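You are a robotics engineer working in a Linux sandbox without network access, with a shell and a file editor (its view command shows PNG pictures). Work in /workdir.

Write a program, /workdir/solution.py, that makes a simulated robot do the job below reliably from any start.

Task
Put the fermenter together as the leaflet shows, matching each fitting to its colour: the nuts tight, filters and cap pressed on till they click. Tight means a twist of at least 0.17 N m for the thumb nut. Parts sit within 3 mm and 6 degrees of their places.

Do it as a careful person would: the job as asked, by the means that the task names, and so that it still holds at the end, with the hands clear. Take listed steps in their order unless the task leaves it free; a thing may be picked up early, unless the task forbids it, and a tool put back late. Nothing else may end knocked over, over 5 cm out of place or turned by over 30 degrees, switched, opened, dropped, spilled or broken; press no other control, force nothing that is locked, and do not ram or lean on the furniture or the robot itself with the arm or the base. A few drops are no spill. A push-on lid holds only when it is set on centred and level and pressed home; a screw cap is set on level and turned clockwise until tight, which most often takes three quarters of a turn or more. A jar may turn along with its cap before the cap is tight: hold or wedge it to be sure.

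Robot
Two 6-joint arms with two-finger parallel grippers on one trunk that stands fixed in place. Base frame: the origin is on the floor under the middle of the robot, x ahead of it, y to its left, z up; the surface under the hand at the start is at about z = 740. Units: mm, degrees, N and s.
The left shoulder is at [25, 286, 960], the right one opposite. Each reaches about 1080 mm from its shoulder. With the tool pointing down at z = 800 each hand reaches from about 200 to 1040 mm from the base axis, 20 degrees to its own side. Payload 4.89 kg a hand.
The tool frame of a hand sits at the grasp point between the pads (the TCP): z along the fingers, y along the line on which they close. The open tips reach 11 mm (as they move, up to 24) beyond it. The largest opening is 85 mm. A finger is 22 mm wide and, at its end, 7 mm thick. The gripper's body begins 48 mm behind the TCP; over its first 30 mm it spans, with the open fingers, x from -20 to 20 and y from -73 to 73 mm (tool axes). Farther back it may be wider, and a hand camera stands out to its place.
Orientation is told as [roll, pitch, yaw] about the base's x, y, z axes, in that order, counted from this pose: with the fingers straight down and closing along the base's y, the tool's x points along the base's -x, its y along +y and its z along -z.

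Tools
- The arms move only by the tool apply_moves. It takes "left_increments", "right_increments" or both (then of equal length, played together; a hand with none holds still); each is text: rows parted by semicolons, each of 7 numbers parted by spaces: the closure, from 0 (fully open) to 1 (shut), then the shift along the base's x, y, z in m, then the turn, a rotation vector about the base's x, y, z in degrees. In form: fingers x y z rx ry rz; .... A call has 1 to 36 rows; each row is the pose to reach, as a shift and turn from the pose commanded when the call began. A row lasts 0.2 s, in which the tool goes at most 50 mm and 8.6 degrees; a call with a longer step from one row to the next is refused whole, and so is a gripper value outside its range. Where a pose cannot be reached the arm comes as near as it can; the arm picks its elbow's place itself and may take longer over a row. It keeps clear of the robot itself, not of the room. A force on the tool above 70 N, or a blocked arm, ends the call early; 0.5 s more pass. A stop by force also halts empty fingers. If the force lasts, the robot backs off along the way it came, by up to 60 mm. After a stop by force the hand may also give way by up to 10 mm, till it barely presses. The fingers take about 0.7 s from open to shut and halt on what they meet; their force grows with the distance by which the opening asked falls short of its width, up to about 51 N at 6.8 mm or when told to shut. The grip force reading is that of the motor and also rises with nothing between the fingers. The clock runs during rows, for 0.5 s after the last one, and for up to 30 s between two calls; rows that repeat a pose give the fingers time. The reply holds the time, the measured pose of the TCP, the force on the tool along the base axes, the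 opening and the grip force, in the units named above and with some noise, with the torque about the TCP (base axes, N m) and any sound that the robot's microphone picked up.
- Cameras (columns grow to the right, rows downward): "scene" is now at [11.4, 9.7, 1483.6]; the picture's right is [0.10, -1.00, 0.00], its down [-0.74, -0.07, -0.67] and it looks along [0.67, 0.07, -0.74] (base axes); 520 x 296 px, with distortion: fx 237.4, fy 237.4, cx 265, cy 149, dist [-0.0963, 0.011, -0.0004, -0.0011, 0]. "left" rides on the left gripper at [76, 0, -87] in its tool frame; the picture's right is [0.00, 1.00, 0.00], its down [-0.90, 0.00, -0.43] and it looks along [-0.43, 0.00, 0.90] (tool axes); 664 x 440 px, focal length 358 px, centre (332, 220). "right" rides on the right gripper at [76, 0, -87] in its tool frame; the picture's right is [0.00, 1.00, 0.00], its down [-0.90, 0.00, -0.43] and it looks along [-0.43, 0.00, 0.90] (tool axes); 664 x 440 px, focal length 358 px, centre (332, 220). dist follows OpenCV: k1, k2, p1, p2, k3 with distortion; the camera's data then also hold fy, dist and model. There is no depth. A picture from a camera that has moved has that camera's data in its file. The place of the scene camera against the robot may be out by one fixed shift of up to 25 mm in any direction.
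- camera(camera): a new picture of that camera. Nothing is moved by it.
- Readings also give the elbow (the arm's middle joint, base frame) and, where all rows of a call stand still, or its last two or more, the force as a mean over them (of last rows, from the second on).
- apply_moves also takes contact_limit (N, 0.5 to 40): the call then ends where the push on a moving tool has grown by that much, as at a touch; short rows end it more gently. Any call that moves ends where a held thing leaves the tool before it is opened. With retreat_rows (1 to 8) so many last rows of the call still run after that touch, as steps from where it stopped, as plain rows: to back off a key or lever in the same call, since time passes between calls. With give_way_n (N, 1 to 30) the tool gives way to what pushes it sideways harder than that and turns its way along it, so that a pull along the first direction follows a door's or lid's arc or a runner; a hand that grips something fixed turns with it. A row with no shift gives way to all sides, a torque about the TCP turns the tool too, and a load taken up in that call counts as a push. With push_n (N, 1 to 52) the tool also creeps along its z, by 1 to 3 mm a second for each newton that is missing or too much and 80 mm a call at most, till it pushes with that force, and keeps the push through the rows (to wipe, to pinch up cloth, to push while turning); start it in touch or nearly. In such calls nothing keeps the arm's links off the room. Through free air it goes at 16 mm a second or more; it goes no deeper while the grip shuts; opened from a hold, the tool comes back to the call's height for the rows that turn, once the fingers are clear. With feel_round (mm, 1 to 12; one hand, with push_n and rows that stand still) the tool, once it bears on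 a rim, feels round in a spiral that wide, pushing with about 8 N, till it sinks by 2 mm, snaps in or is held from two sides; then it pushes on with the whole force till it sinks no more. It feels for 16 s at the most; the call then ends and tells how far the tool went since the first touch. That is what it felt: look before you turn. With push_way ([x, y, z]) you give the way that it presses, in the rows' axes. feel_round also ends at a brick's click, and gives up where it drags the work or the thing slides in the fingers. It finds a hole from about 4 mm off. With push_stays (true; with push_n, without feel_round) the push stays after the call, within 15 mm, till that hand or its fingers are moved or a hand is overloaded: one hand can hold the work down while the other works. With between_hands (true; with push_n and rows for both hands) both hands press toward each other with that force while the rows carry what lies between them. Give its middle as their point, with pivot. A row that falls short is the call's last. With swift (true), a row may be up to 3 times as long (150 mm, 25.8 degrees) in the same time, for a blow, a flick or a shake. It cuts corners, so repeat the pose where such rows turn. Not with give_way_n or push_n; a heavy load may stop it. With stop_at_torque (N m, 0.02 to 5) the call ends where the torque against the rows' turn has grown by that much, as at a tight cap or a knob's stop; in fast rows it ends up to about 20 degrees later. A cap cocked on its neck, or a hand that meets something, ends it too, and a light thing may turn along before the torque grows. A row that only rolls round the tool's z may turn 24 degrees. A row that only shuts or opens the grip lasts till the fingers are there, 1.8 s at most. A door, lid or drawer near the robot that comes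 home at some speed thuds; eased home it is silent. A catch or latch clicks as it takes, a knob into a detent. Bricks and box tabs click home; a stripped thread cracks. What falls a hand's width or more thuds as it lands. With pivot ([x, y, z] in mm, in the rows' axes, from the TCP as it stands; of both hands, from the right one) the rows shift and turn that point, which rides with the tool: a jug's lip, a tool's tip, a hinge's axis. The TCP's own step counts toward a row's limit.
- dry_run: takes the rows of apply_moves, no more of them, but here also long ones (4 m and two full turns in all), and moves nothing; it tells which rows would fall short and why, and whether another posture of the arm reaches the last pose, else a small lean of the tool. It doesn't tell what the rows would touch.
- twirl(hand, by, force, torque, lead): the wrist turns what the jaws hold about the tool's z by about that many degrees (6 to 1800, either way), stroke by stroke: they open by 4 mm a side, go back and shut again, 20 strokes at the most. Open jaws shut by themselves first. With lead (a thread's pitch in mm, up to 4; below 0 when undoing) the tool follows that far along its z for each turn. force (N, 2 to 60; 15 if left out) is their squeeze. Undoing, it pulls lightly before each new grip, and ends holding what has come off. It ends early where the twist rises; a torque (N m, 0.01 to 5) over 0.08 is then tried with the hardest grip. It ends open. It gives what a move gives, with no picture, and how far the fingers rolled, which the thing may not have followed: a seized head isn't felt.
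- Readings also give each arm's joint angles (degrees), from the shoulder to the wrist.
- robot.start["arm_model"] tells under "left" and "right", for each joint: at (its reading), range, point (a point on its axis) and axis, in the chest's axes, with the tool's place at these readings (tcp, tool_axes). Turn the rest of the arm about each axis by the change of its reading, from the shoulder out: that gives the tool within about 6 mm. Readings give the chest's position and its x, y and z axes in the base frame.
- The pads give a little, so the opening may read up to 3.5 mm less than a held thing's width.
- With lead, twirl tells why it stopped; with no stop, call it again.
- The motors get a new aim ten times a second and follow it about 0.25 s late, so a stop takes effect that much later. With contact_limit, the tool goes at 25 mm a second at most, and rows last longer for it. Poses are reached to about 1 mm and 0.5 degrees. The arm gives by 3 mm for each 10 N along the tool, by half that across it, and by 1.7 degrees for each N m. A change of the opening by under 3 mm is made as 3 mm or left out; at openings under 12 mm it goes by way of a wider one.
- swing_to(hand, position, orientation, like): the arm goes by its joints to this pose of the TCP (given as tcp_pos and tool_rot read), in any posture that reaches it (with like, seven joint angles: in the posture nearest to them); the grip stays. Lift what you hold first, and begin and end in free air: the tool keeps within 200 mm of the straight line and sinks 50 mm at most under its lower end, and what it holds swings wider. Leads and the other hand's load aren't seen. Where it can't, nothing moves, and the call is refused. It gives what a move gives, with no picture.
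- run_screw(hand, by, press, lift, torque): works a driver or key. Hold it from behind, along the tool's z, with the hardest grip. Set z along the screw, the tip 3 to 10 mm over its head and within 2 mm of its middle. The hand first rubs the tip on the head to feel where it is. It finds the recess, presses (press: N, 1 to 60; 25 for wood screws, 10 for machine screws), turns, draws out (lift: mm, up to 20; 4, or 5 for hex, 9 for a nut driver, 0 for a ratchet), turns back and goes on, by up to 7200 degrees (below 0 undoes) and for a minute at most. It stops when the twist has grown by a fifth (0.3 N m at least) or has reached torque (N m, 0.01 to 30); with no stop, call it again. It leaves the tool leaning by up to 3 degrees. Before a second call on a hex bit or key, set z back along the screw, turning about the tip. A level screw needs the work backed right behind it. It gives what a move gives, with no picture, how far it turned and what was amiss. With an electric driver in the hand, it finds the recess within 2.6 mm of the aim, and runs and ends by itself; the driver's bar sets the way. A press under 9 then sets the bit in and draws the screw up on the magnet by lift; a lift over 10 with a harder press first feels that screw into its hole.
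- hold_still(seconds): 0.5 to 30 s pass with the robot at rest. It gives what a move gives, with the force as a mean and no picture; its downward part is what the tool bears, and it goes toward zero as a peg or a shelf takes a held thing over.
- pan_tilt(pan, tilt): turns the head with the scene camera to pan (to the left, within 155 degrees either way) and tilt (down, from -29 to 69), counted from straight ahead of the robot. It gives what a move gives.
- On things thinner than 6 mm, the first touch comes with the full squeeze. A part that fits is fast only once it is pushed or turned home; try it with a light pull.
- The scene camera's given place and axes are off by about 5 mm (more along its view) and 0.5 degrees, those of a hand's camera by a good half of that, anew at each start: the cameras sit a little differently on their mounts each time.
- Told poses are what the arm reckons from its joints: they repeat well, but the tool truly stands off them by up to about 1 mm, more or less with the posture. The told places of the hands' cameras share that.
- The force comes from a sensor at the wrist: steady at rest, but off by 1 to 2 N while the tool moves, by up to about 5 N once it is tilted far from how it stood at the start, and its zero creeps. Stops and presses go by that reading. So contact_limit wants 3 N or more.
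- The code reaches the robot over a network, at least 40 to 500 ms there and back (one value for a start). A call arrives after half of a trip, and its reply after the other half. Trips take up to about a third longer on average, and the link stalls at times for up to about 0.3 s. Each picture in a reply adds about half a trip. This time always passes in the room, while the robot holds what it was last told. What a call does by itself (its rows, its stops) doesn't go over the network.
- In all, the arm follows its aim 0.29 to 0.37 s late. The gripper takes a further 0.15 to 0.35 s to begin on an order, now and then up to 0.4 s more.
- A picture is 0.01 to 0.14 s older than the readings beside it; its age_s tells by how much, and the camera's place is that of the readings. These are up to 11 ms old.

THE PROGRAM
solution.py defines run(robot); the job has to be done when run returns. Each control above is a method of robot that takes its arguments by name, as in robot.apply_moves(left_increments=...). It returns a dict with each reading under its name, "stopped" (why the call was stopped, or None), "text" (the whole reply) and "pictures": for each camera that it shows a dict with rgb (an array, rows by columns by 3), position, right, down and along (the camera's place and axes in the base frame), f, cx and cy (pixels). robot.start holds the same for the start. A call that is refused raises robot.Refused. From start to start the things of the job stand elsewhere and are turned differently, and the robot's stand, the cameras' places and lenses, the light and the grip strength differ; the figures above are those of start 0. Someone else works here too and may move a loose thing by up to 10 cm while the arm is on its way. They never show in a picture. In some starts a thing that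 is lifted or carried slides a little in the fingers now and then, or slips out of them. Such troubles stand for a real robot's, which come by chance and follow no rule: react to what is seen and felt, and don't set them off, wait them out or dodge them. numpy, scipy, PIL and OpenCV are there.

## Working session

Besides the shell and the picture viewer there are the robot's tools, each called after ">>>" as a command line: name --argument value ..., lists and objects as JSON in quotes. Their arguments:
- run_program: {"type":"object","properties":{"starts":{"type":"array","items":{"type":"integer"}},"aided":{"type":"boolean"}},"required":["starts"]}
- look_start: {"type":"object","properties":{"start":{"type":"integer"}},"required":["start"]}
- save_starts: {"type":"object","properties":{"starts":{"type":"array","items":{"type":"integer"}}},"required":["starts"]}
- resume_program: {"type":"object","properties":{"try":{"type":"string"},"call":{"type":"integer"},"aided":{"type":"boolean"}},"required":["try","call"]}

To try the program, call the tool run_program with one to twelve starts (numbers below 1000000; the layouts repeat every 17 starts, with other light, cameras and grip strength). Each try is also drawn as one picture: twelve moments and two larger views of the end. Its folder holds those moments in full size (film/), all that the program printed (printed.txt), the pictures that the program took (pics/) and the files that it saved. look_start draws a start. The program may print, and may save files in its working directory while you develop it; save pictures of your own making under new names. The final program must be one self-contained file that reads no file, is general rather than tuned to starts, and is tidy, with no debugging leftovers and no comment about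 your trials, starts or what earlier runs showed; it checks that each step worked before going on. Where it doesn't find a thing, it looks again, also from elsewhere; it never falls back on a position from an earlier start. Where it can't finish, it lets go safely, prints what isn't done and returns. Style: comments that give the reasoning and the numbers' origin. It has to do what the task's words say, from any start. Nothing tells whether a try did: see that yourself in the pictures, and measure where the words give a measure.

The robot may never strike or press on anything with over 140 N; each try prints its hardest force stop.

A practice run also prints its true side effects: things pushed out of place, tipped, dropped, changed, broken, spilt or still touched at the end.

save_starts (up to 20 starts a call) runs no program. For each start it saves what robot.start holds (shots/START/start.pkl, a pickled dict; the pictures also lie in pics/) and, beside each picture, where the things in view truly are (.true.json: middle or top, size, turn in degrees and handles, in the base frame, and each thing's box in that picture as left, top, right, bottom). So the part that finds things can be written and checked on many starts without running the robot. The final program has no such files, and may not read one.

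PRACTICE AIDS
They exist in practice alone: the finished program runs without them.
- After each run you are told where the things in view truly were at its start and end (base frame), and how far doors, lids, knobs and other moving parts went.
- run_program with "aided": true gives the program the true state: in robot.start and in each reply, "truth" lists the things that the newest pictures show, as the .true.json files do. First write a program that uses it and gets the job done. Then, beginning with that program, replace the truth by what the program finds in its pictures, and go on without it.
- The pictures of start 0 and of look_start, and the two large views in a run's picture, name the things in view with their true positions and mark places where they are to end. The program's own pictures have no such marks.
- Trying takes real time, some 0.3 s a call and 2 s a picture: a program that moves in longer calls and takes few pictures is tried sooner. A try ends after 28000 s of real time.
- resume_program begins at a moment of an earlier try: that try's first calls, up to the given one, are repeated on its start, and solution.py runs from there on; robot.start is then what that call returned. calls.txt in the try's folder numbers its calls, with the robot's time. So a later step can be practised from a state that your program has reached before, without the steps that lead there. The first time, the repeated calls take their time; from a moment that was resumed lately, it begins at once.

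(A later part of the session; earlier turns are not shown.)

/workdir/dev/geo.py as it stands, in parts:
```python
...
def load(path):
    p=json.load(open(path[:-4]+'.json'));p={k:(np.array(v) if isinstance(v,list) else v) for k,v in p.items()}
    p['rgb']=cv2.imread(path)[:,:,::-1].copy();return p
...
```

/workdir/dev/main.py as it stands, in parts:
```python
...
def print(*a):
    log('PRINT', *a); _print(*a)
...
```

>>> run_program --starts '[2017,2018,2020,2021,2022,2023,2024,2026,2027,2032,2033,2049]'

```text
start 2017: the program ran to its end; ended at 2186 s after 718 calls; force stops 0; side effects: none; picture: runs/028_start2017/film.png
truly, at the start (base frame, mm): fermenter stand middle [672.0, 367.0, 816.0], turned 27.0 degrees; glass vessel middle [641.0, 577.0, 795.0], turned -89.0 degrees; baffle cage middle [580.0, 745.0, 790.0], turned 116.0 degrees; stirrer middle [548.0, -36.0, 762.0], turned 159.0 degrees; gasket middle [469.0, 545.0, 750.0], turned -2.0 degrees; head plate middle [399.0, 731.0, 761.0], turned 38.0 degrees; exhaust cooler middle [722.0, 188.0, 876.0], turned -81.0 degrees; acidity probe middle [729.0, 144.0, 835.0], turned -81.0 degrees; sampling pipe middle [736.0, 101.0, 837.0], turned -81.0 degrees; temperature probe middle [743.0, 57.0, 834.0], turned -81.0 degrees; oxygen probe middle [750.0, 14.0, 835.0], turned -81.0 degrees; air pipe middle [758.0, -30.0, 827.0], turned -81.0 degrees; stirrer motor middle [785.0, 240.0, 788.0], turned -172.0 degrees; thumb nut middle [505.0, 297.0, 754.0], turned 136.0 degrees; thumb nut middle [630.0, 203.0, 754.0], turned 17.0 degrees; thumb nut middle [456.0, 251.0, 754.0], turned 169.0 degrees
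truly, at the end (base frame, mm): fermenter stand middle [672.0, 367.0, 816.0], turned 27.0 degrees; glass vessel middle [672.0, 367.0, 814.0], turned -93.0 degrees; baffle cage middle [673.0, 367.0, 814.0], turned 25.0 degrees; gasket middle [673.0, 367.0, 862.0], turned -35.0 degrees; head plate middle [674.0, 365.0, 883.0], turned 27.0 degrees; exhaust cooler middle [644.0, 386.0, 900.0], turned -4.0 degrees; acidity probe middle [670.0, 334.0, 859.0], turned 45.0 degrees; sampling pipe middle [642.0, 352.0, 861.0], turned -64.0 degrees; temperature probe middle [703.0, 383.0, 858.0], turned -10.0 degrees; oxygen probe middle [700.0, 349.0, 859.0], turned -94.0 degrees; air pipe middle [674.0, 402.0, 851.0], turned -64.0 degrees; stirrer motor middle [672.0, 368.0, 922.0], turned 114.0 degrees; thumb nut middle [706.0, 430.0, 882.0], turned 41.0 degrees; thumb nut middle [601.0, 377.0, 882.0], turned 71.0 degrees; thumb nut middle [662.0, 295.0, 882.0], turned -158.0 degrees; thumb nut middle [735.0, 332.0, 882.0], turned 119.0 degrees
Trying again: the nut slipped out of the fingers.
Trying again: the exhaust filter no longer lay as it had been seen.
Trying again: the exhaust filter did not go down into its place.
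The fermenter is put together.

start 2018: the program ran to its end; ended at 1726 s after 616 calls; force stops 0; side effects: none; picture: runs/028_start2018/film.png
truly, at the start (base frame, mm): fermenter stand middle [617.0, 190.0, 817.0], turned -87.0 degrees; glass vessel middle [615.0, 376.0, 796.0], turned -179.0 degrees; baffle cage middle [674.0, 593.0, 791.0], turned 82.0 degrees; stirrer middle [501.0, -155.0, 763.0], turned -27.0 degrees; gasket middle [439.0, 242.0, 751.0], turned 174.0 degrees; head plate middle [496.0, 634.0, 762.0], turned 60.0 degrees; exhaust cooler middle [764.0, 5.0, 877.0], turned -88.0 degrees; acidity probe middle [766.0, -39.0, 836.0], turned -88.0 degrees; sampling pipe middle [767.0, -83.0, 838.0], turned -88.0 degrees; temperature probe middle [769.0, -127.0, 835.0], turned -88.0 degrees; oxygen probe middle [770.0, -171.0, 836.0], turned -88.0 degrees; air pipe middle [772.0, -215.0, 828.0], turned -88.0 degrees; stirrer motor middle [521.0, -51.0, 789.0], turned 159.0 degrees; thumb nut middle [476.0, 113.0, 755.0], turned 99.0 degrees; thumb nut middle [548.0, -272.0, 755.0], turned 103.0 degrees; thumb nut middle [611.0, -109.0, 755.0], turned -171.0 degrees
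truly, at the end (base frame, mm): fermenter stand middle [617.0, 190.0, 817.0], turned -87.0 degrees; glass vessel middle [618.0, 191.0, 815.0], turned -175.0 degrees; baffle cage middle [619.0, 190.0, 815.0], turned 33.0 degrees; head plate middle [615.0, 191.0, 884.0], turned -87.0 degrees; exhaust cooler middle [647.0, 209.0, 901.0], turned -85.0 degrees; acidity probe middle [588.0, 206.0, 860.0], turned -45.0 degrees; sampling pipe middle [616.0, 225.0, 862.0], turned -45.0 degrees; temperature probe middle [620.0, 157.0, 859.0], turned -55.0 degrees; oxygen probe middle [589.0, 173.0, 860.0], turned -145.0 degrees; stirrer motor middle [618.0, 190.0, 923.0], turned -167.0 degrees; thumb nut middle [556.0, 229.0, 883.0], turned 152.0 degrees; thumb nut middle [561.0, 146.0, 883.0], turned 145.0 degrees; thumb nut middle [656.0, 251.0, 883.0], turned -56.0 degrees; thumb nut middle [662.0, 134.0, 883.0], turned 41.0 degrees; air filter middle [648.0, 175.0, 933.0], turned -147.0 degrees; exhaust filter middle [647.0, 209.0, 955.0], turned 33.0 degrees
The fermenter is put together.

start 2020: the program ran to its end; ended at 1568 s after 589 calls; force stops 0; side effects: none; picture: runs/028_start2020/film.png
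truly, at the start (base frame, mm): fermenter stand middle [648.0, -48.0, 816.0], turned -99.0 degrees; glass vessel middle [861.0, 55.0, 794.0], turned -101.0 degrees; baffle cage middle [963.0, 300.0, 789.0], turned -56.0 degrees; stirrer middle [585.0, 120.0, 762.0], turned 55.0 degrees; gasket middle [623.0, 181.0, 749.0], turned -134.0 degrees; head plate middle [750.0, 410.0, 760.0], turned -2.0 degrees; exhaust cooler middle [824.0, -183.0, 875.0], turned -95.0 degrees; acidity probe middle [820.0, -227.0, 835.0], turned -95.0 degrees; sampling pipe middle [816.0, -270.0, 836.0], turned -95.0 degrees; temperature probe middle [812.0, -314.0, 834.0], turned -95.0 degrees; oxygen probe middle [807.0, -358.0, 835.0], turned -95.0 degrees; air pipe middle [803.0, -402.0, 826.0], turned -95.0 degrees; stirrer motor middle [540.0, -545.0, 787.0], turned -150.0 degrees; thumb nut middle [856.0, -76.0, 754.0], turned 28.0 degrees; thumb nut middle [542.0, -262.0, 754.0], turned 177.0 degrees; thumb nut middle [525.0, 11.0, 754.0], turned -22.0 degrees
truly, at the end (base frame, mm): fermenter stand middle [648.0, -48.0, 816.0], turned -99.0 degrees; glass vessel middle [648.0, -48.0, 813.0], turned -78.0 degrees; baffle cage middle [648.0, -47.0, 813.0], turned -98.0 degrees; stirrer middle [648.0, -47.0, 843.0], turned 144.0 degrees; head plate middle [645.0, -48.0, 882.0], turned -99.0 degrees; acidity probe middle [622.0, -27.0, 859.0], turned -54.0 degrees; temperature probe middle [644.0, -82.0, 858.0], turned -64.0 degrees; oxygen probe middle [616.0, -61.0, 859.0], turned -34.0 degrees; air pipe middle [675.0, -70.0, 850.0], turned -34.0 degrees; stirrer motor middle [648.0, -48.0, 921.0], turned -129.0 degrees; thumb nut middle [698.0, 3.0, 881.0], turned 6.0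 degrees; thumb nut middle [680.0, -113.0, 881.0], turned 156.0 degrees; thumb nut middle [583.0, -80.0, 881.0], turned -46.0 degrees; thumb nut middle [596.0, 1.0, 881.0], turned 164.0 degrees
The fermenter is put together.

start 2021: the program ran to its end; ended at 1582 s after 597 calls; force stops 0; side effects: none; picture: runs/028_start2021/film.png
truly, at the start (base frame, mm): fermenter stand middle [684.0, -83.0, 807.0], turned -106.0 degrees; glass vessel middle [769.0, 98.0, 786.0], turned -92.0 degrees; baffle cage middle [850.0, 310.0, 781.0], turned 154.0 degrees; stirrer middle [496.0, -189.0, 753.0], turned -4.0 degrees; gasket middle [526.0, 2.0, 741.0], turned 80.0 degrees; head plate middle [589.0, 250.0, 752.0], turned 126.0 degrees; exhaust cooler middle [716.0, -230.0, 867.0], turned -104.0 degrees; acidity probe middle [705.0, -273.0, 826.0], turned -104.0 degrees; sampling pipe middle [695.0, -315.0, 828.0], turned -104.0 degrees; temperature probe middle [685.0, -358.0, 825.0], turned -104.0 degrees; oxygen probe middle [674.0, -401.0, 826.0], turned -104.0 degrees; air pipe middle [664.0, -444.0, 818.0], turned -104.0 degrees; stirrer motor middle [705.0, -550.0, 779.0], turned 179.0 degrees; thumb nut middle [588.0, 87.0, 745.0], turned 6.0 degrees; thumb nut middle [577.0, -342.0, 745.0], turned -166.0 degrees; thumb nut middle [488.0, -336.0, 745.0], turned -112.0 degrees
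truly, at the end (base frame, mm): fermenter stand middle [684.0, -83.0, 807.0], turned -106.0 degrees; glass vessel middle [684.0, -84.0, 805.0], turned -87.0 degrees; baffle cage middle [684.0, -83.0, 805.0], turned 132.0 degrees; stirrer middle [684.0, -83.0, 835.0], turned 111.0 degrees; gasket middle [684.0, -84.0, 853.0], turned 64.0 degrees; head plate middle [681.0, -83.0, 874.0], turned -106.0 degrees; exhaust cooler middle [717.0, -75.0, 891.0], turned -139.0 degrees; acidity probe middle [661.0, -59.0, 850.0], turned -60.0 degrees; sampling pipe middle [694.0, -51.0, 852.0], turned -60.0 degrees; temperature probe middle [675.0, -117.0, 849.0], turned -70.0 degrees; oxygen probe middle [651.0, -92.0, 850.0], turned -170.0 degrees; air pipe middle [707.0, -108.0, 842.0], turned -38.0 degrees; stirrer motor middle [683.0, -84.0, 913.0], turned -167.0 degrees; thumb nut middle [639.0, -27.0, 873.0], turned -8.0 degrees; thumb nut middle [616.0, -107.0, 873.0], turned 143.0 degrees; thumb nut middle [707.0, -152.0, 873.0], turned -102.0 degrees
The fermenter is put together.

start 2022: the program ran to its end; ended at 1645 s after 556 calls; force stops 0; side effects: none; picture: runs/028_start2022/film.png
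truly, at the start (base frame, mm): fermenter stand middle [764.0, 230.0, 817.0], turned 14.0 degrees; glass vessel middle [748.0, 435.0, 796.0], turned 130.0 degrees; baffle cage middle [726.0, 623.0, 791.0], turned -69.0 degrees; stirrer middle [573.0, 265.0, 764.0], turned -179.0 degrees; gasket middle [529.0, 455.0, 751.0], turned -87.0 degrees; head plate middle [513.0, 634.0, 762.0], turned 33.0 degrees; exhaust cooler middle [811.0, 79.0, 877.0], turned -79.0 degrees; acidity probe middle [819.0, 36.0, 837.0], turned -79.0 degrees; sampling pipe middle [828.0, -7.0, 838.0], turned -79.0 degrees; temperature probe middle [836.0, -50.0, 836.0], turned -79.0 degrees; oxygen probe middle [844.0, -94.0, 837.0], turned -79.0 degrees; air pipe middle [852.0, -137.0, 828.0], turned -79.0 degrees; stirrer motor middle [733.0, -88.0, 789.0], turned -101.0 degrees; thumb nut middle [527.0, 147.0, 755.0], turned 4.0 degrees; thumb nut middle [658.0, -229.0, 755.0], turned 39.0 degrees; thumb nut middle [793.0, -159.0, 755.0], turned 176.0 degrees
truly, at the end (base frame, mm): fermenter stand middle [764.0, 230.0, 817.0], turned 14.0 degrees; glass vessel middle [765.0, 231.0, 815.0], turned 124.0 degrees; baffle cage middle [766.0, 231.0, 815.0], turned -105.0 degrees; head plate middle [766.0, 228.0, 884.0], turned 14.0 degrees; exhaust cooler middle [741.0, 255.0, 901.0], turned -6.0 degrees; acidity probe middle [756.0, 198.0, 861.0], turned 25.0 degrees; sampling pipe middle [732.0, 223.0, 862.0], turned -65.0 degrees; temperature probe middle [798.0, 239.0, 860.0], turned -26.0 degrees; oxygen probe middle [788.0, 206.0, 861.0], turned -120.0 degrees; air pipe middle [775.0, 264.0, 852.0], turned -146.0 degrees; stirrer motor middle [765.0, 230.0, 923.0], turned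 -147.0 degrees; thumb nut middle [738.0, 163.0, 883.0], turned -156.0 degrees; thumb nut middle [812.0, 285.0, 883.0], turned -161.0 degrees; thumb nut middle [818.0, 183.0, 883.0], turned -54.0 degrees; thumb nut middle [697.0, 257.0, 883.0], turned -73.0 degrees; air filter middle [775.0, 264.0, 933.0], turned 55.0 degrees
The fermenter is put together.

start 2023: the program ran to its end; ended at 1905 s after 651 calls; force stops 0; side effects: none; picture: runs/028_start2023/film.png
truly, at the start (base frame, mm): fermenter stand middle [724.0, 82.0, 821.0], turned -94.0 degrees; glass vessel middle [822.0, 243.0, 800.0], turned -9.0 degrees; baffle cage middle [822.0, 465.0, 795.0], turned -174.0 degrees; stirrer middle [867.0, 43.0, 767.0], turned -18.0 degrees; gasket middle [627.0, 306.0, 755.0], turned -16.0 degrees; head plate middle [628.0, 491.0, 766.0], turned -153.0 degrees; exhaust cooler middle [773.0, -124.0, 881.0], turned -75.0 degrees; acidity probe middle [784.0, -166.0, 840.0], turned -75.0 degrees; sampling pipe middle [795.0, -209.0, 842.0], turned -75.0 degrees; temperature probe middle [806.0, -251.0, 839.0], turned -75.0 degrees; oxygen probe middle [818.0, -294.0, 840.0], turned -75.0 degrees; air pipe middle [829.0, -336.0, 832.0], turned -75.0 degrees; stirrer motor middle [597.0, -126.0, 793.0], turned -173.0 degrees; thumb nut middle [525.0, -50.0, 759.0], turned 64.0 degrees; thumb nut middle [539.0, -181.0, 759.0], turned -165.0 degrees; thumb nut middle [688.0, -268.0, 759.0], turned 60.0 degrees
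truly, at the end (base frame, mm): fermenter stand middle [723.0, 82.0, 821.0], turned -94.0 degrees; glass vessel middle [723.0, 82.0, 819.0], turned -33.0 degrees; baffle cage middle [723.0, 82.0, 819.0], turned 145.0 degrees; head plate middle [720.0, 83.0, 887.0], turned -94.0 degrees; exhaust cooler middle [754.0, 97.0, 904.0], turned -95.0 degrees; acidity probe middle [695.0, 101.0, 864.0], turned 100.0 degrees; sampling pipe middle [726.0, 116.0, 865.0], turned -29.0 degrees; temperature probe middle [721.0, 48.0, 863.0], turned 42.0 degrees; oxygen probe middle [692.0, 67.0, 864.0], turned -29.0 degrees; stirrer motor middle [723.0, 82.0, 926.0], turned -137.0 degrees; thumb nut middle [760.0, 20.0, 886.0], turned 13.0 degrees; thumb nut middle [769.0, 138.0, 886.0], turned -152.0 degrees; thumb nut middle [662.0, 45.0, 886.0], turned 83.0 degrees; thumb nut middle [668.0, 128.0, 886.0], turned -178.0 degrees; air filter middle [752.0, 63.0, 937.0], turned -115.0 degrees; exhaust filter middle [754.0, 97.0, 959.0], turned -138.0 degrees
Trying again: the exhaust filter did not go down into its place.
The fermenter is put together.

start 2024: the program ran to its end; ended at 1578 s after 598 calls; force stops 0; side effects: none; picture: runs/028_start2024/film.png
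truly, at the start (base frame, mm): fermenter stand middle [724.0, 47.0, 810.0], turned -101.0 degrees; glass vessel middle [752.0, 214.0, 789.0], turned -102.0 degrees; baffle cage middle [930.0, 315.0, 784.0], turned -6.0 degrees; stirrer middle [509.0, 152.0, 757.0], turned 113.0 degrees; gasket middle [582.0, 276.0, 744.0], turned 138.0 degrees; head plate middle [716.0, 458.0, 755.0], turned 103.0 degrees; exhaust cooler middle [736.0, -95.0, 870.0], turned -93.0 degrees; acidity probe middle [734.0, -139.0, 829.0], turned -93.0 degrees; sampling pipe middle [732.0, -183.0, 831.0], turned -93.0 degrees; temperature probe middle [730.0, -227.0, 828.0], turned -93.0 degrees; oxygen probe middle [728.0, -270.0, 829.0], turned -93.0 degrees; air pipe middle [725.0, -314.0, 821.0], turned -93.0 degrees; stirrer motor middle [461.0, -446.0, 782.0], turned -171.0 degrees; thumb nut middle [608.0, -252.0, 748.0], turned 31.0 degrees; thumb nut middle [532.0, -131.0, 748.0], turned 144.0 degrees; thumb nut middle [461.0, -148.0, 748.0], turned 52.0 degrees
truly, at the end (base frame, mm): fermenter stand middle [724.0, 47.0, 810.0], turned -101.0 degrees; glass vessel middle [724.0, 47.0, 808.0], turned -104.0 degrees; baffle cage middle [724.0, 47.0, 808.0], turned 19.0 degrees; stirrer middle [724.0, 47.0, 838.0], turned 48.0 degrees; head plate middle [720.0, 48.0, 877.0], turned -101.0 degrees; exhaust cooler middle [756.0, 58.0, 894.0], turned -94.0 degrees; acidity probe middle [698.0, 69.0, 853.0], turned -54.0 degrees; sampling pipe middle [730.0, 81.0, 855.0], turned -55.0 degrees; temperature probe middle [717.0, 14.0, 852.0], turned -63.0 degrees; oxygen probe middle [691.0, 36.0, 853.0], turned -164.0 degrees; air pipe middle [749.0, 25.0, 845.0], turned -44.0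 degrees; stirrer motor middle [723.0, 47.0, 916.0], turned -56.0 degrees; thumb nut middle [753.0, -19.0, 876.0], turned -7.0 degrees; thumb nut middle [776.0, 97.0, 876.0], turned 170.0 degrees; thumb nut middle [674.0, 99.0, 876.0], turned 46.0 degrees; thumb nut middle [658.0, 18.0, 876.0], turned -143.0 degrees
Trying again: the motor slipped out of the fingers.
The fermenter is put together.

start 2026: the program ran to its end; ended at 1773 s after 593 calls; force stops 0; side effects: none; picture: runs/028_start2026/film.png
truly, at the start (base frame, mm): fermenter stand middle [680.0, 185.0, 808.0], turned -86.0 degrees; glass vessel middle [702.0, 382.0, 786.0], turned -150.0 degrees; baffle cage middle [822.0, 558.0, 781.0], turned -48.0 degrees; stirrer middle [452.0, 247.0, 754.0], turned 98.0 degrees; gasket middle [542.0, 361.0, 741.0], turned -87.0 degrees; head plate middle [517.0, 513.0, 752.0], turned 3.0 degrees; exhaust cooler middle [778.0, 47.0, 867.0], turned -88.0 degrees; acidity probe middle [780.0, 3.0, 827.0], turned -88.0 degrees; sampling pipe middle [782.0, -41.0, 828.0], turned -88.0 degrees; temperature probe middle [783.0, -85.0, 826.0], turned -88.0 degrees; oxygen probe middle [785.0, -129.0, 827.0], turned -88.0 degrees; air pipe middle [787.0, -173.0, 818.0], turned -88.0 degrees; stirrer motor middle [569.0, -195.0, 779.0], turned -12.0 degrees; thumb nut middle [596.0, -77.0, 745.0], turned -109.0 degrees; thumb nut middle [722.0, -157.0, 745.0], turned -1.0 degrees; thumb nut middle [628.0, -270.0, 745.0], turned 34.0 degrees
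truly, at the end (base frame, mm): fermenter stand middle [680.0, 185.0, 808.0], turned -86.0 degrees; glass vessel middle [680.0, 185.0, 805.0], turned -146.0 degrees; baffle cage middle [680.0, 184.0, 805.0], turned -86.0 degrees; head plate middle [676.0, 185.0, 874.0], turned -85.0 degrees; exhaust cooler middle [708.0, 205.0, 891.0], turned -83.0 degrees; acidity probe middle [649.0, 200.0, 851.0], turned -72.0 degrees; sampling pipe middle [677.0, 219.0, 852.0], turned -3.0 degrees; temperature probe middle [682.0, 151.0, 850.0], turned -53.0 degrees; oxygen probe middle [651.0, 167.0, 851.0], turned -143.0 degrees; stirrer motor middle [679.0, 185.0, 913.0], turned 33.0 degrees; thumb nut middle [725.0, 129.0, 873.0], turned -116.0 degrees; thumb nut middle [624.0, 140.0, 873.0], turned 34.0 degrees; thumb nut middle [618.0, 222.0, 873.0], turned 30.0 degrees; thumb nut middle [717.0, 247.0, 873.0], turned 6.0 degrees; air filter middle [710.0, 171.0, 923.0], turned -124.0 degrees; exhaust filter middle [708.0, 205.0, 945.0], turned 60.0 degrees
The fermenter is put together.

start 2027: the program ran to its end; ended at 1736 s after 667 calls; force stops 0; side effects: none; picture: runs/028_start2027/film.png
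truly, at the start (base frame, mm): fermenter stand middle [745.0, 257.0, 805.0], turned -76.0 degrees; glass vessel middle [808.0, 452.0, 784.0], turned -74.0 degrees; baffle cage middle [746.0, 582.0, 779.0], turned -109.0 degrees; stirrer middle [607.0, 88.0, 752.0], turned 112.0 degrees; gasket middle [584.0, 401.0, 739.0], turned -79.0 degrees; head plate middle [542.0, 563.0, 750.0], turned -95.0 degrees; exhaust cooler middle [866.0, 63.0, 865.0], turned -89.0 degrees; acidity probe middle [867.0, 19.0, 824.0], turned -89.0 degrees; sampling pipe middle [868.0, -25.0, 826.0], turned -89.0 degrees; temperature probe middle [868.0, -69.0, 823.0], turned -89.0 degrees; oxygen probe middle [869.0, -113.0, 824.0], turned -89.0 degrees; air pipe middle [870.0, -157.0, 816.0], turned -89.0 degrees; stirrer motor middle [771.0, -184.0, 777.0], turned -62.0 degrees; thumb nut middle [624.0, 251.0, 743.0], turned -178.0 degrees; thumb nut middle [718.0, -211.0, 743.0], turned 136.0 degrees; thumb nut middle [554.0, 261.0, 743.0], turned 44.0 degrees
truly, at the end (base frame, mm): fermenter stand middle [745.0, 257.0, 805.0], turned -76.0 degrees; glass vessel middle [746.0, 258.0, 803.0], turned -80.0 degrees; baffle cage middle [746.0, 257.0, 803.0], turned 166.0 degrees; head plate middle [742.0, 257.0, 872.0], turned -76.0 degrees; exhaust cooler middle [770.0, 281.0, 889.0], turned -75.0 degrees; acidity probe middle [713.0, 267.0, 848.0], turned -62.0 degrees; sampling pipe middle [737.0, 291.0, 850.0], turned -154.0 degrees; temperature probe middle [754.0, 225.0, 847.0], turned -111.0 degrees; oxygen probe middle [721.0, 234.0, 848.0], turned -149.0 degrees; stirrer motor middle [746.0, 258.0, 911.0], turned -5.0 degrees; thumb nut middle [770.0, 324.0, 871.0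], turned -51.0 degrees; thumb nut middle [698.0, 202.0, 871.0], turned -19.0 degrees; thumb nut middle [678.0, 282.0, 871.0], turned 125.0 degrees; thumb nut middle [800.0, 210.0, 871.0], turned -69.0 degrees; air filter middle [779.0, 249.0, 921.0], turned -115.0 degrees; exhaust filter middle [770.0, 281.0, 943.0], turned 64.0 degrees
Trying again: the nut slipped out of the fingers.
Trying again: the left hand did not arrive (out of reach).
The fermenter is put together.

start 2032: the program ran to its end; ended at 1670 s after 650 calls; force stops 0; side effects: none; picture: runs/028_start2032/film.png
truly, at the start (base frame, mm): fermenter stand middle [684.0, 406.0, 818.0], turned -68.0 degrees; glass vessel middle [667.0, 597.0, 796.0], turned -78.0 degrees; baffle cage middle [656.0, 820.0, 791.0], turned -10.0 degrees; stirrer middle [651.0, 217.0, 764.0], turned 29.0 degrees; gasket middle [445.0, 494.0, 751.0], turned 17.0 degrees; head plate middle [408.0, 769.0, 762.0], turned 127.0 degrees; exhaust cooler middle [738.0, 225.0, 877.0], turned -78.0 degrees; acidity probe middle [747.0, 182.0, 837.0], turned -78.0 degrees; sampling pipe middle [756.0, 139.0, 838.0], turned -78.0 degrees; temperature probe middle [765.0, 96.0, 836.0], turned -78.0 degrees; oxygen probe middle [775.0, 53.0, 837.0], turned -78.0 degrees; air pipe middle [784.0, 10.0, 828.0], turned -78.0 degrees; stirrer motor middle [501.0, -116.0, 789.0], turned -69.0 degrees; thumb nut middle [514.0, 149.0, 756.0], turned -84.0 degrees; thumb nut middle [479.0, 221.0, 756.0], turned 122.0 degrees; thumb nut middle [614.0, 84.0, 756.0], turned -98.0 degrees
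truly, at the end (base frame, mm): fermenter stand middle [684.0, 406.0, 818.0], turned -68.0 degrees; glass vessel middle [684.0, 407.0, 816.0], turned -94.0 degrees; baffle cage middle [685.0, 408.0, 816.0], turned -68.0 degrees; head plate middle [682.0, 405.0, 885.0], turned -68.0 degrees; exhaust cooler middle [706.0, 433.0, 901.0], turned -65.0 degrees; acidity probe middle [651.0, 411.0, 861.0], turned -55.0 degrees; sampling pipe middle [672.0, 437.0, 863.0], turned 14.0 degrees; temperature probe middle [698.0, 375.0, 860.0], turned -106.0 degrees; oxygen probe middle [664.0, 379.0, 861.0], turned -5.0 degrees; stirrer motor middle [685.0, 406.0, 924.0], turned -6.0 degrees; thumb nut middle [645.0, 345.0, 884.0], turned -26.0 degrees; thumb nut middle [700.0, 476.0, 884.0], turned -104.0 degrees; thumb nut middle [745.0, 367.0, 883.0], turned 50.0 degrees; thumb nut middle [614.0, 422.0, 884.0], turned -33.0 degrees; air filter middle [719.0, 401.0, 933.0], turned -98.0 degrees; exhaust filter middle [706.0, 432.0, 956.0], turned -169.0 degrees
Trying again: the vessel slipped out of the fingers.
Trying again: the stirrer slipped out of the fingers.
The fermenter is put together.

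start 2033: the program ran to its end; ended at 2049 s after 690 calls; force stops 0; side effects: none; picture: runs/028_start2033/film.png
truly, at the start (base frame, mm): fermenter stand middle [865.0, 50.0, 807.0], turned 19.0 degrees; glass vessel middle [862.0, 252.0, 786.0], turned 82.0 degrees; baffle cage middle [919.0, 405.0, 781.0], turned -76.0 degrees; stirrer middle [712.0, 289.0, 754.0], turned -167.0 degrees; gasket middle [672.0, 188.0, 741.0], turned -180.0 degrees; head plate middle [736.0, 452.0, 752.0], turned -72.0 degrees; exhaust cooler middle [898.0, -117.0, 867.0], turned -83.0 degrees; acidity probe middle [904.0, -161.0, 826.0], turned -83.0 degrees; sampling pipe middle [909.0, -205.0, 828.0], turned -83.0 degrees; temperature probe middle [915.0, -248.0, 825.0], turned -83.0 degrees; oxygen probe middle [920.0, -292.0, 826.0], turned -83.0 degrees; air pipe middle [926.0, -336.0, 818.0], turned -83.0 degrees; stirrer motor middle [811.0, -184.0, 779.0], turned -159.0 degrees; thumb nut middle [622.0, -152.0, 745.0], turned 78.0 degrees; thumb nut middle [660.0, -14.0, 745.0], turned 84.0 degrees; thumb nut middle [652.0, 30.0, 745.0], turned -170.0 degrees
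truly, at the end (base frame, mm): fermenter stand middle [865.0, 50.0, 807.0], turned 19.0 degrees; glass vessel middle [864.0, 50.0, 805.0], turned 111.0 degrees; baffle cage middle [865.0, 50.0, 805.0], turned -100.0 degrees; head plate middle [866.0, 47.0, 874.0], turned 19.0 degrees; exhaust cooler middle [839.0, 72.0, 891.0], turned -44.0 degrees; acidity probe middle [858.0, 17.0, 850.0], turned -103.0 degrees; sampling pipe middle [833.0, 39.0, 852.0], turned -93.0 degrees; temperature probe middle [897.0, 62.0, 849.0], turned -3.0 degrees; oxygen probe middle [890.0, 29.0, 850.0], turned 6.0 degrees; air pipe middle [871.0, 84.0, 842.0], turned -63.0 degrees; stirrer motor middle [865.0, 51.0, 913.0], turned 160.0 degrees; thumb nut middle [907.0, 109.0, 872.0], turned -105.0 degrees; thumb nut middle [796.0, 69.0, 873.0], turned -93.0 degrees; thumb nut middle [924.0, 8.0, 873.0], turned -125.0 degrees; thumb nut middle [846.0, -19.0, 873.0], turned -168.0 degrees; air filter middle [871.0, 84.0, 923.0], turned 56.0 degrees
Trying again: the air filter no longer lay as it had been seen.
The fermenter is put together.

start 2049: the program ran to its end; ended at 1563 s after 618 calls; force stops 0; side effects: none; picture: runs/028_start2049/film.png
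truly, at the start (base frame, mm): fermenter stand middle [684.0, 406.0, 813.0], turned -68.0 degrees; glass vessel middle [667.0, 597.0, 792.0], turned -78.0 degrees; baffle cage middle [656.0, 820.0, 787.0], turned -10.0 degrees; stirrer middle [651.0, 217.0, 759.0], turned 29.0 degrees; gasket middle [445.0, 494.0, 747.0], turned 17.0 degrees; head plate middle [408.0, 769.0, 758.0], turned 127.0 degrees; exhaust cooler middle [738.0, 225.0, 873.0], turned -78.0 degrees; acidity probe middle [747.0, 182.0, 832.0], turned -78.0 degrees; sampling pipe middle [756.0, 139.0, 834.0], turned -78.0 degrees; temperature probe middle [765.0, 96.0, 831.0], turned -78.0 degrees; oxygen probe middle [775.0, 53.0, 832.0], turned -78.0 degrees; air pipe middle [784.0, 10.0, 824.0], turned -78.0 degrees; stirrer motor middle [501.0, -116.0, 785.0], turned -69.0 degrees; thumb nut middle [514.0, 149.0, 751.0], turned -84.0 degrees; thumb nut middle [479.0, 221.0, 751.0], turned 122.0 degrees; thumb nut middle [614.0, 84.0, 751.0], turned -98.0 degrees
truly, at the end (base frame, mm): fermenter stand middle [684.0, 406.0, 813.0], turned -68.0 degrees; glass vessel middle [684.0, 406.0, 811.0], turned -76.0 degrees; baffle cage middle [685.0, 406.0, 811.0], turned -68.0 degrees; head plate middle [681.0, 404.0, 880.0], turned -68.0 degrees; exhaust cooler middle [705.0, 432.0, 897.0], turned -66.0 degrees; acidity probe middle [651.0, 410.0, 856.0], turned -55.0 degrees; sampling pipe middle [672.0, 437.0, 858.0], turned 14.0 degrees; temperature probe middle [698.0, 374.0, 855.0], turned -95.0 degrees; oxygen probe middle [664.0, 378.0, 856.0], turned -6.0 degrees; stirrer motor middle [684.0, 405.0, 919.0], turned -7.0 degrees; thumb nut middle [645.0, 345.0, 878.0], turned 107.0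 degrees; thumb nut middle [700.0, 476.0, 879.0], turned -45.0 degrees; thumb nut middle [745.0, 367.0, 879.0], turned 36.0 degrees; thumb nut middle [614.0, 422.0, 878.0], turned 32.0 degrees; air filter middle [718.0, 400.0, 929.0], turned -112.0 degrees; exhaust filter middle [705.0, 432.0, 951.0], turned -166.0 degrees
The fermenter is put together.
```

```bash
cd /workdir && ls runs | grep 028 && ls runs/028_start2017 && ls runs/028_start2017/pics | tail -8 && ls runs/028_start2017/film && cat dev/tile.py && wc solution.py
```

```text
022_start1028
028_start2017
028_start2018
028_start2020
028_start2021
028_start2022
028_start2023
028_start2024
028_start2026
028_start2027
028_start2032
028_start2033
028_start2049
calls.txt
film
film.png
pics
printed.txt
solution.py
765_left.json
765_left.png
767_left.json
767_left.png
773_left.json
773_left.png
779_left.json
779_left.png
00_0s.png
01_91s.png
02_141s.png
03_233s.png
04_369s.png
05_509s.png
06_802s.png
07_1043s.png
08_1287s.png
09_1587s.png
10_1863s.png
11_2186s.png
import sys,cv2,numpy as np,glob,os
# tile.py out cols scale flip files...
out,cols,sc,flip=sys.argv[1],int(sys.argv[2]),float(sys.argv[3]),int(sys.argv[4])
ims=[]
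if os.path.exists(out): os.remove(out)
for f in sys.argv[5:]:
    crop=None
    if '@' in f: f,crop=f.split('@');crop=[int(x) for x in crop.split(',')]
    im=cv2.imread(f)
    if crop: im=im[crop[1]:crop[3],crop[0]:crop[2]]
    if flip: im=im[::-1,::-1].copy()
    im=cv2.resize(im,None,fx=sc,fy=sc,interpolation=cv2.INTER_CUBIC if sc>1 else cv2.INTER_AREA)
    if f.endswith("png"): cv2.putText(im,os.path.basename(f)[:-4],(3,14),0,.5,(0,255,255),1)
    ims.append(im)
h=max(i.shape[0] for i in ims);w=max(i.shape[1] for i in ims)
ims=[cv2.copyMakeBorder(i,0,h-i.shape[0],0,w-i.shape[1],0) for i in ims]
while len(ims)%cols: ims.append(ims[0]*0)
cv2.imwrite(out,np.vstack([np.hstack(ims[i:i+cols]) for i in range(0,len(ims),cols)]))
 1926 12009 97383 solution.py
```

View /workdir/runs/028_start2017/film.png

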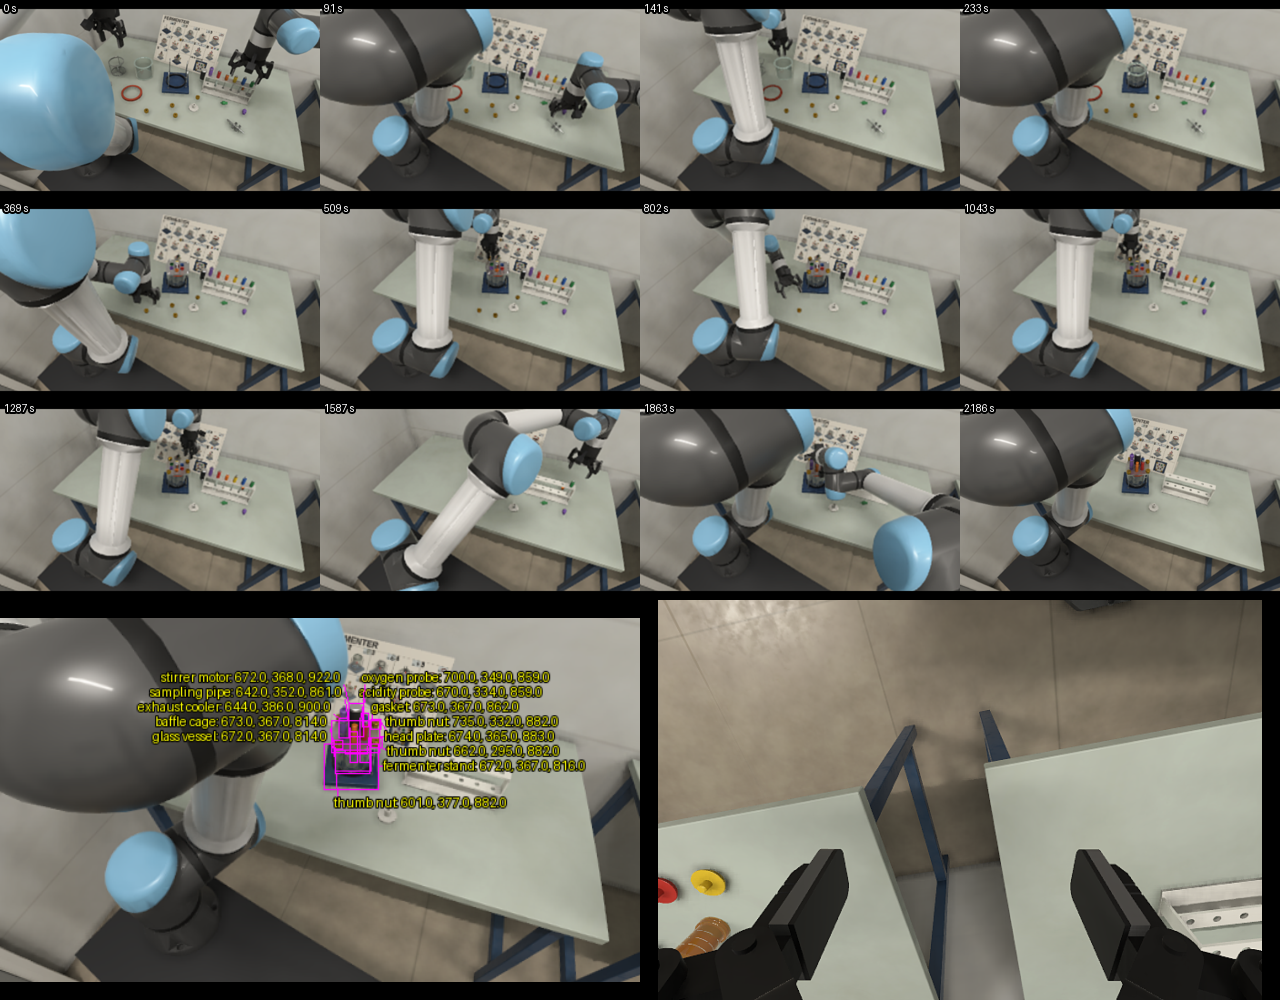

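```bash
cd /workdir && for s in 2017 2018 2020 2021 2022 2023 2024 2026 2027 2032 2033 2049; do echo == $s; cat runs/028_start$s/printed.txt; cmp runs/028_start$s/solution.py solution.py; ls runs/028_start$s/pics/*.png | sort -V | tail -3; done
```

```text
== 2017
Trying again: the nut slipped out of the fingers.
Trying again: the exhaust filter no longer lay as it had been seen.
Trying again: the exhaust filter did not go down into its place.
The fermenter is put together.
runs/028_start2017/pics/767_left.png
runs/028_start2017/pics/773_left.png
runs/028_start2017/pics/779_left.png
== 2018
The fermenter is put together.
runs/028_start2018/pics/660_left.png
runs/028_start2018/pics/666_left.png
runs/028_start2018/pics/671_left.png
== 2020
The fermenter is put together.
runs/028_start2020/pics/631_right.png
runs/028_start2020/pics/637_right.png
runs/028_start2020/pics/642_right.png
== 2021
The fermenter is put together.
runs/028_start2021/pics/640_right.png
runs/028_start2021/pics/646_right.png
runs/028_start2021/pics/651_right.png
== 2022
The fermenter is put together.
runs/028_start2022/pics/599_left.png
runs/028_start2022/pics/605_left.png
runs/028_start2022/pics/610_left.png
== 2023
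Trying again: the exhaust filter did not go down into its place.
The fermenter is put together.
runs/028_start2023/pics/695_left.png
runs/028_start2023/pics/701_left.png
runs/028_start2023/pics/706_left.png
== 2024
Trying again: the motor slipped out of the fingers.
The fermenter is put together.
runs/028_start2024/pics/640_right.png
runs/028_start2024/pics/646_right.png
runs/028_start2024/pics/652_right.png
== 2026
The fermenter is put together.
runs/028_start2026/pics/636_left.png
runs/028_start2026/pics/642_left.png
runs/028_start2026/pics/647_left.png
== 2027
Trying again: the nut slipped out of the fingers.
Trying again: the left hand did not arrive (out of reach).
The fermenter is put together.
runs/028_start2027/pics/709_left.png
runs/028_start2027/pics/715_left.png
runs/028_start2027/pics/721_left.png
== 2032
Trying again: the vessel slipped out of the fingers.
Trying again: the stirrer slipped out of the fingers.
The fermenter is put together.
runs/028_start2032/pics/692_left.png
runs/028_start2032/pics/698_left.png
runs/028_start2032/pics/703_left.png
== 2033
Trying again: the air filter no longer lay as it had been seen.
The fermenter is put together.
runs/028_start2033/pics/737_left.png
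runs/028_start2033/pics/744_left.png
runs/028_start2033/pics/749_left.png
== 2049
The fermenter is put together.
runs/028_start2049/pics/656_left.png
runs/028_start2049/pics/662_left.png
runs/028_start2049/pics/667_left.png
```

```bash
cd /workdir && fs=""; for s in 2017 2018 2020 2021 2022 2023; do fs="$fs $(ls runs/028_start$s/pics/*.png | sort -V | tail -1)"; done; python3 dev/tile.py v/a.png 2 1 1 $fs; fs=""; for s in 2024 2026 2027 2032 2033 2049; do fs="$fs $(ls runs/028_start$s/pics/*.png | sort -V | tail -1)"; done; python3 dev/tile.py v/b.png 2 1 1 $fs; ls shots | head -30; python3 - <<'E'
import json,glob
names=set()
for f in glob.glob('/workdir/shots/*/pics/*.true.json'):
    d=json.load(open(f))
    it=d if isinstance(d,list) else d.get('things',d)
    for t in it:
        names.add(t['name'] if isinstance(t,dict) else t)
print(sorted(names))
E
```

```text
0
1
10
100
101
102
103
104
105
107
108
11
110
111
112
113
114
115
116
118
119
12
120
121
122
126
129
13
14
143
['acidity probe', 'air pipe', 'baffle cage', 'exhaust cooler', 'fermenter stand', 'gasket', 'glass vessel', 'head plate', 'oxygen probe', 'sampling pipe', 'stirrer', 'stirrer motor', 'temperature probe', 'thumb nut']
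```

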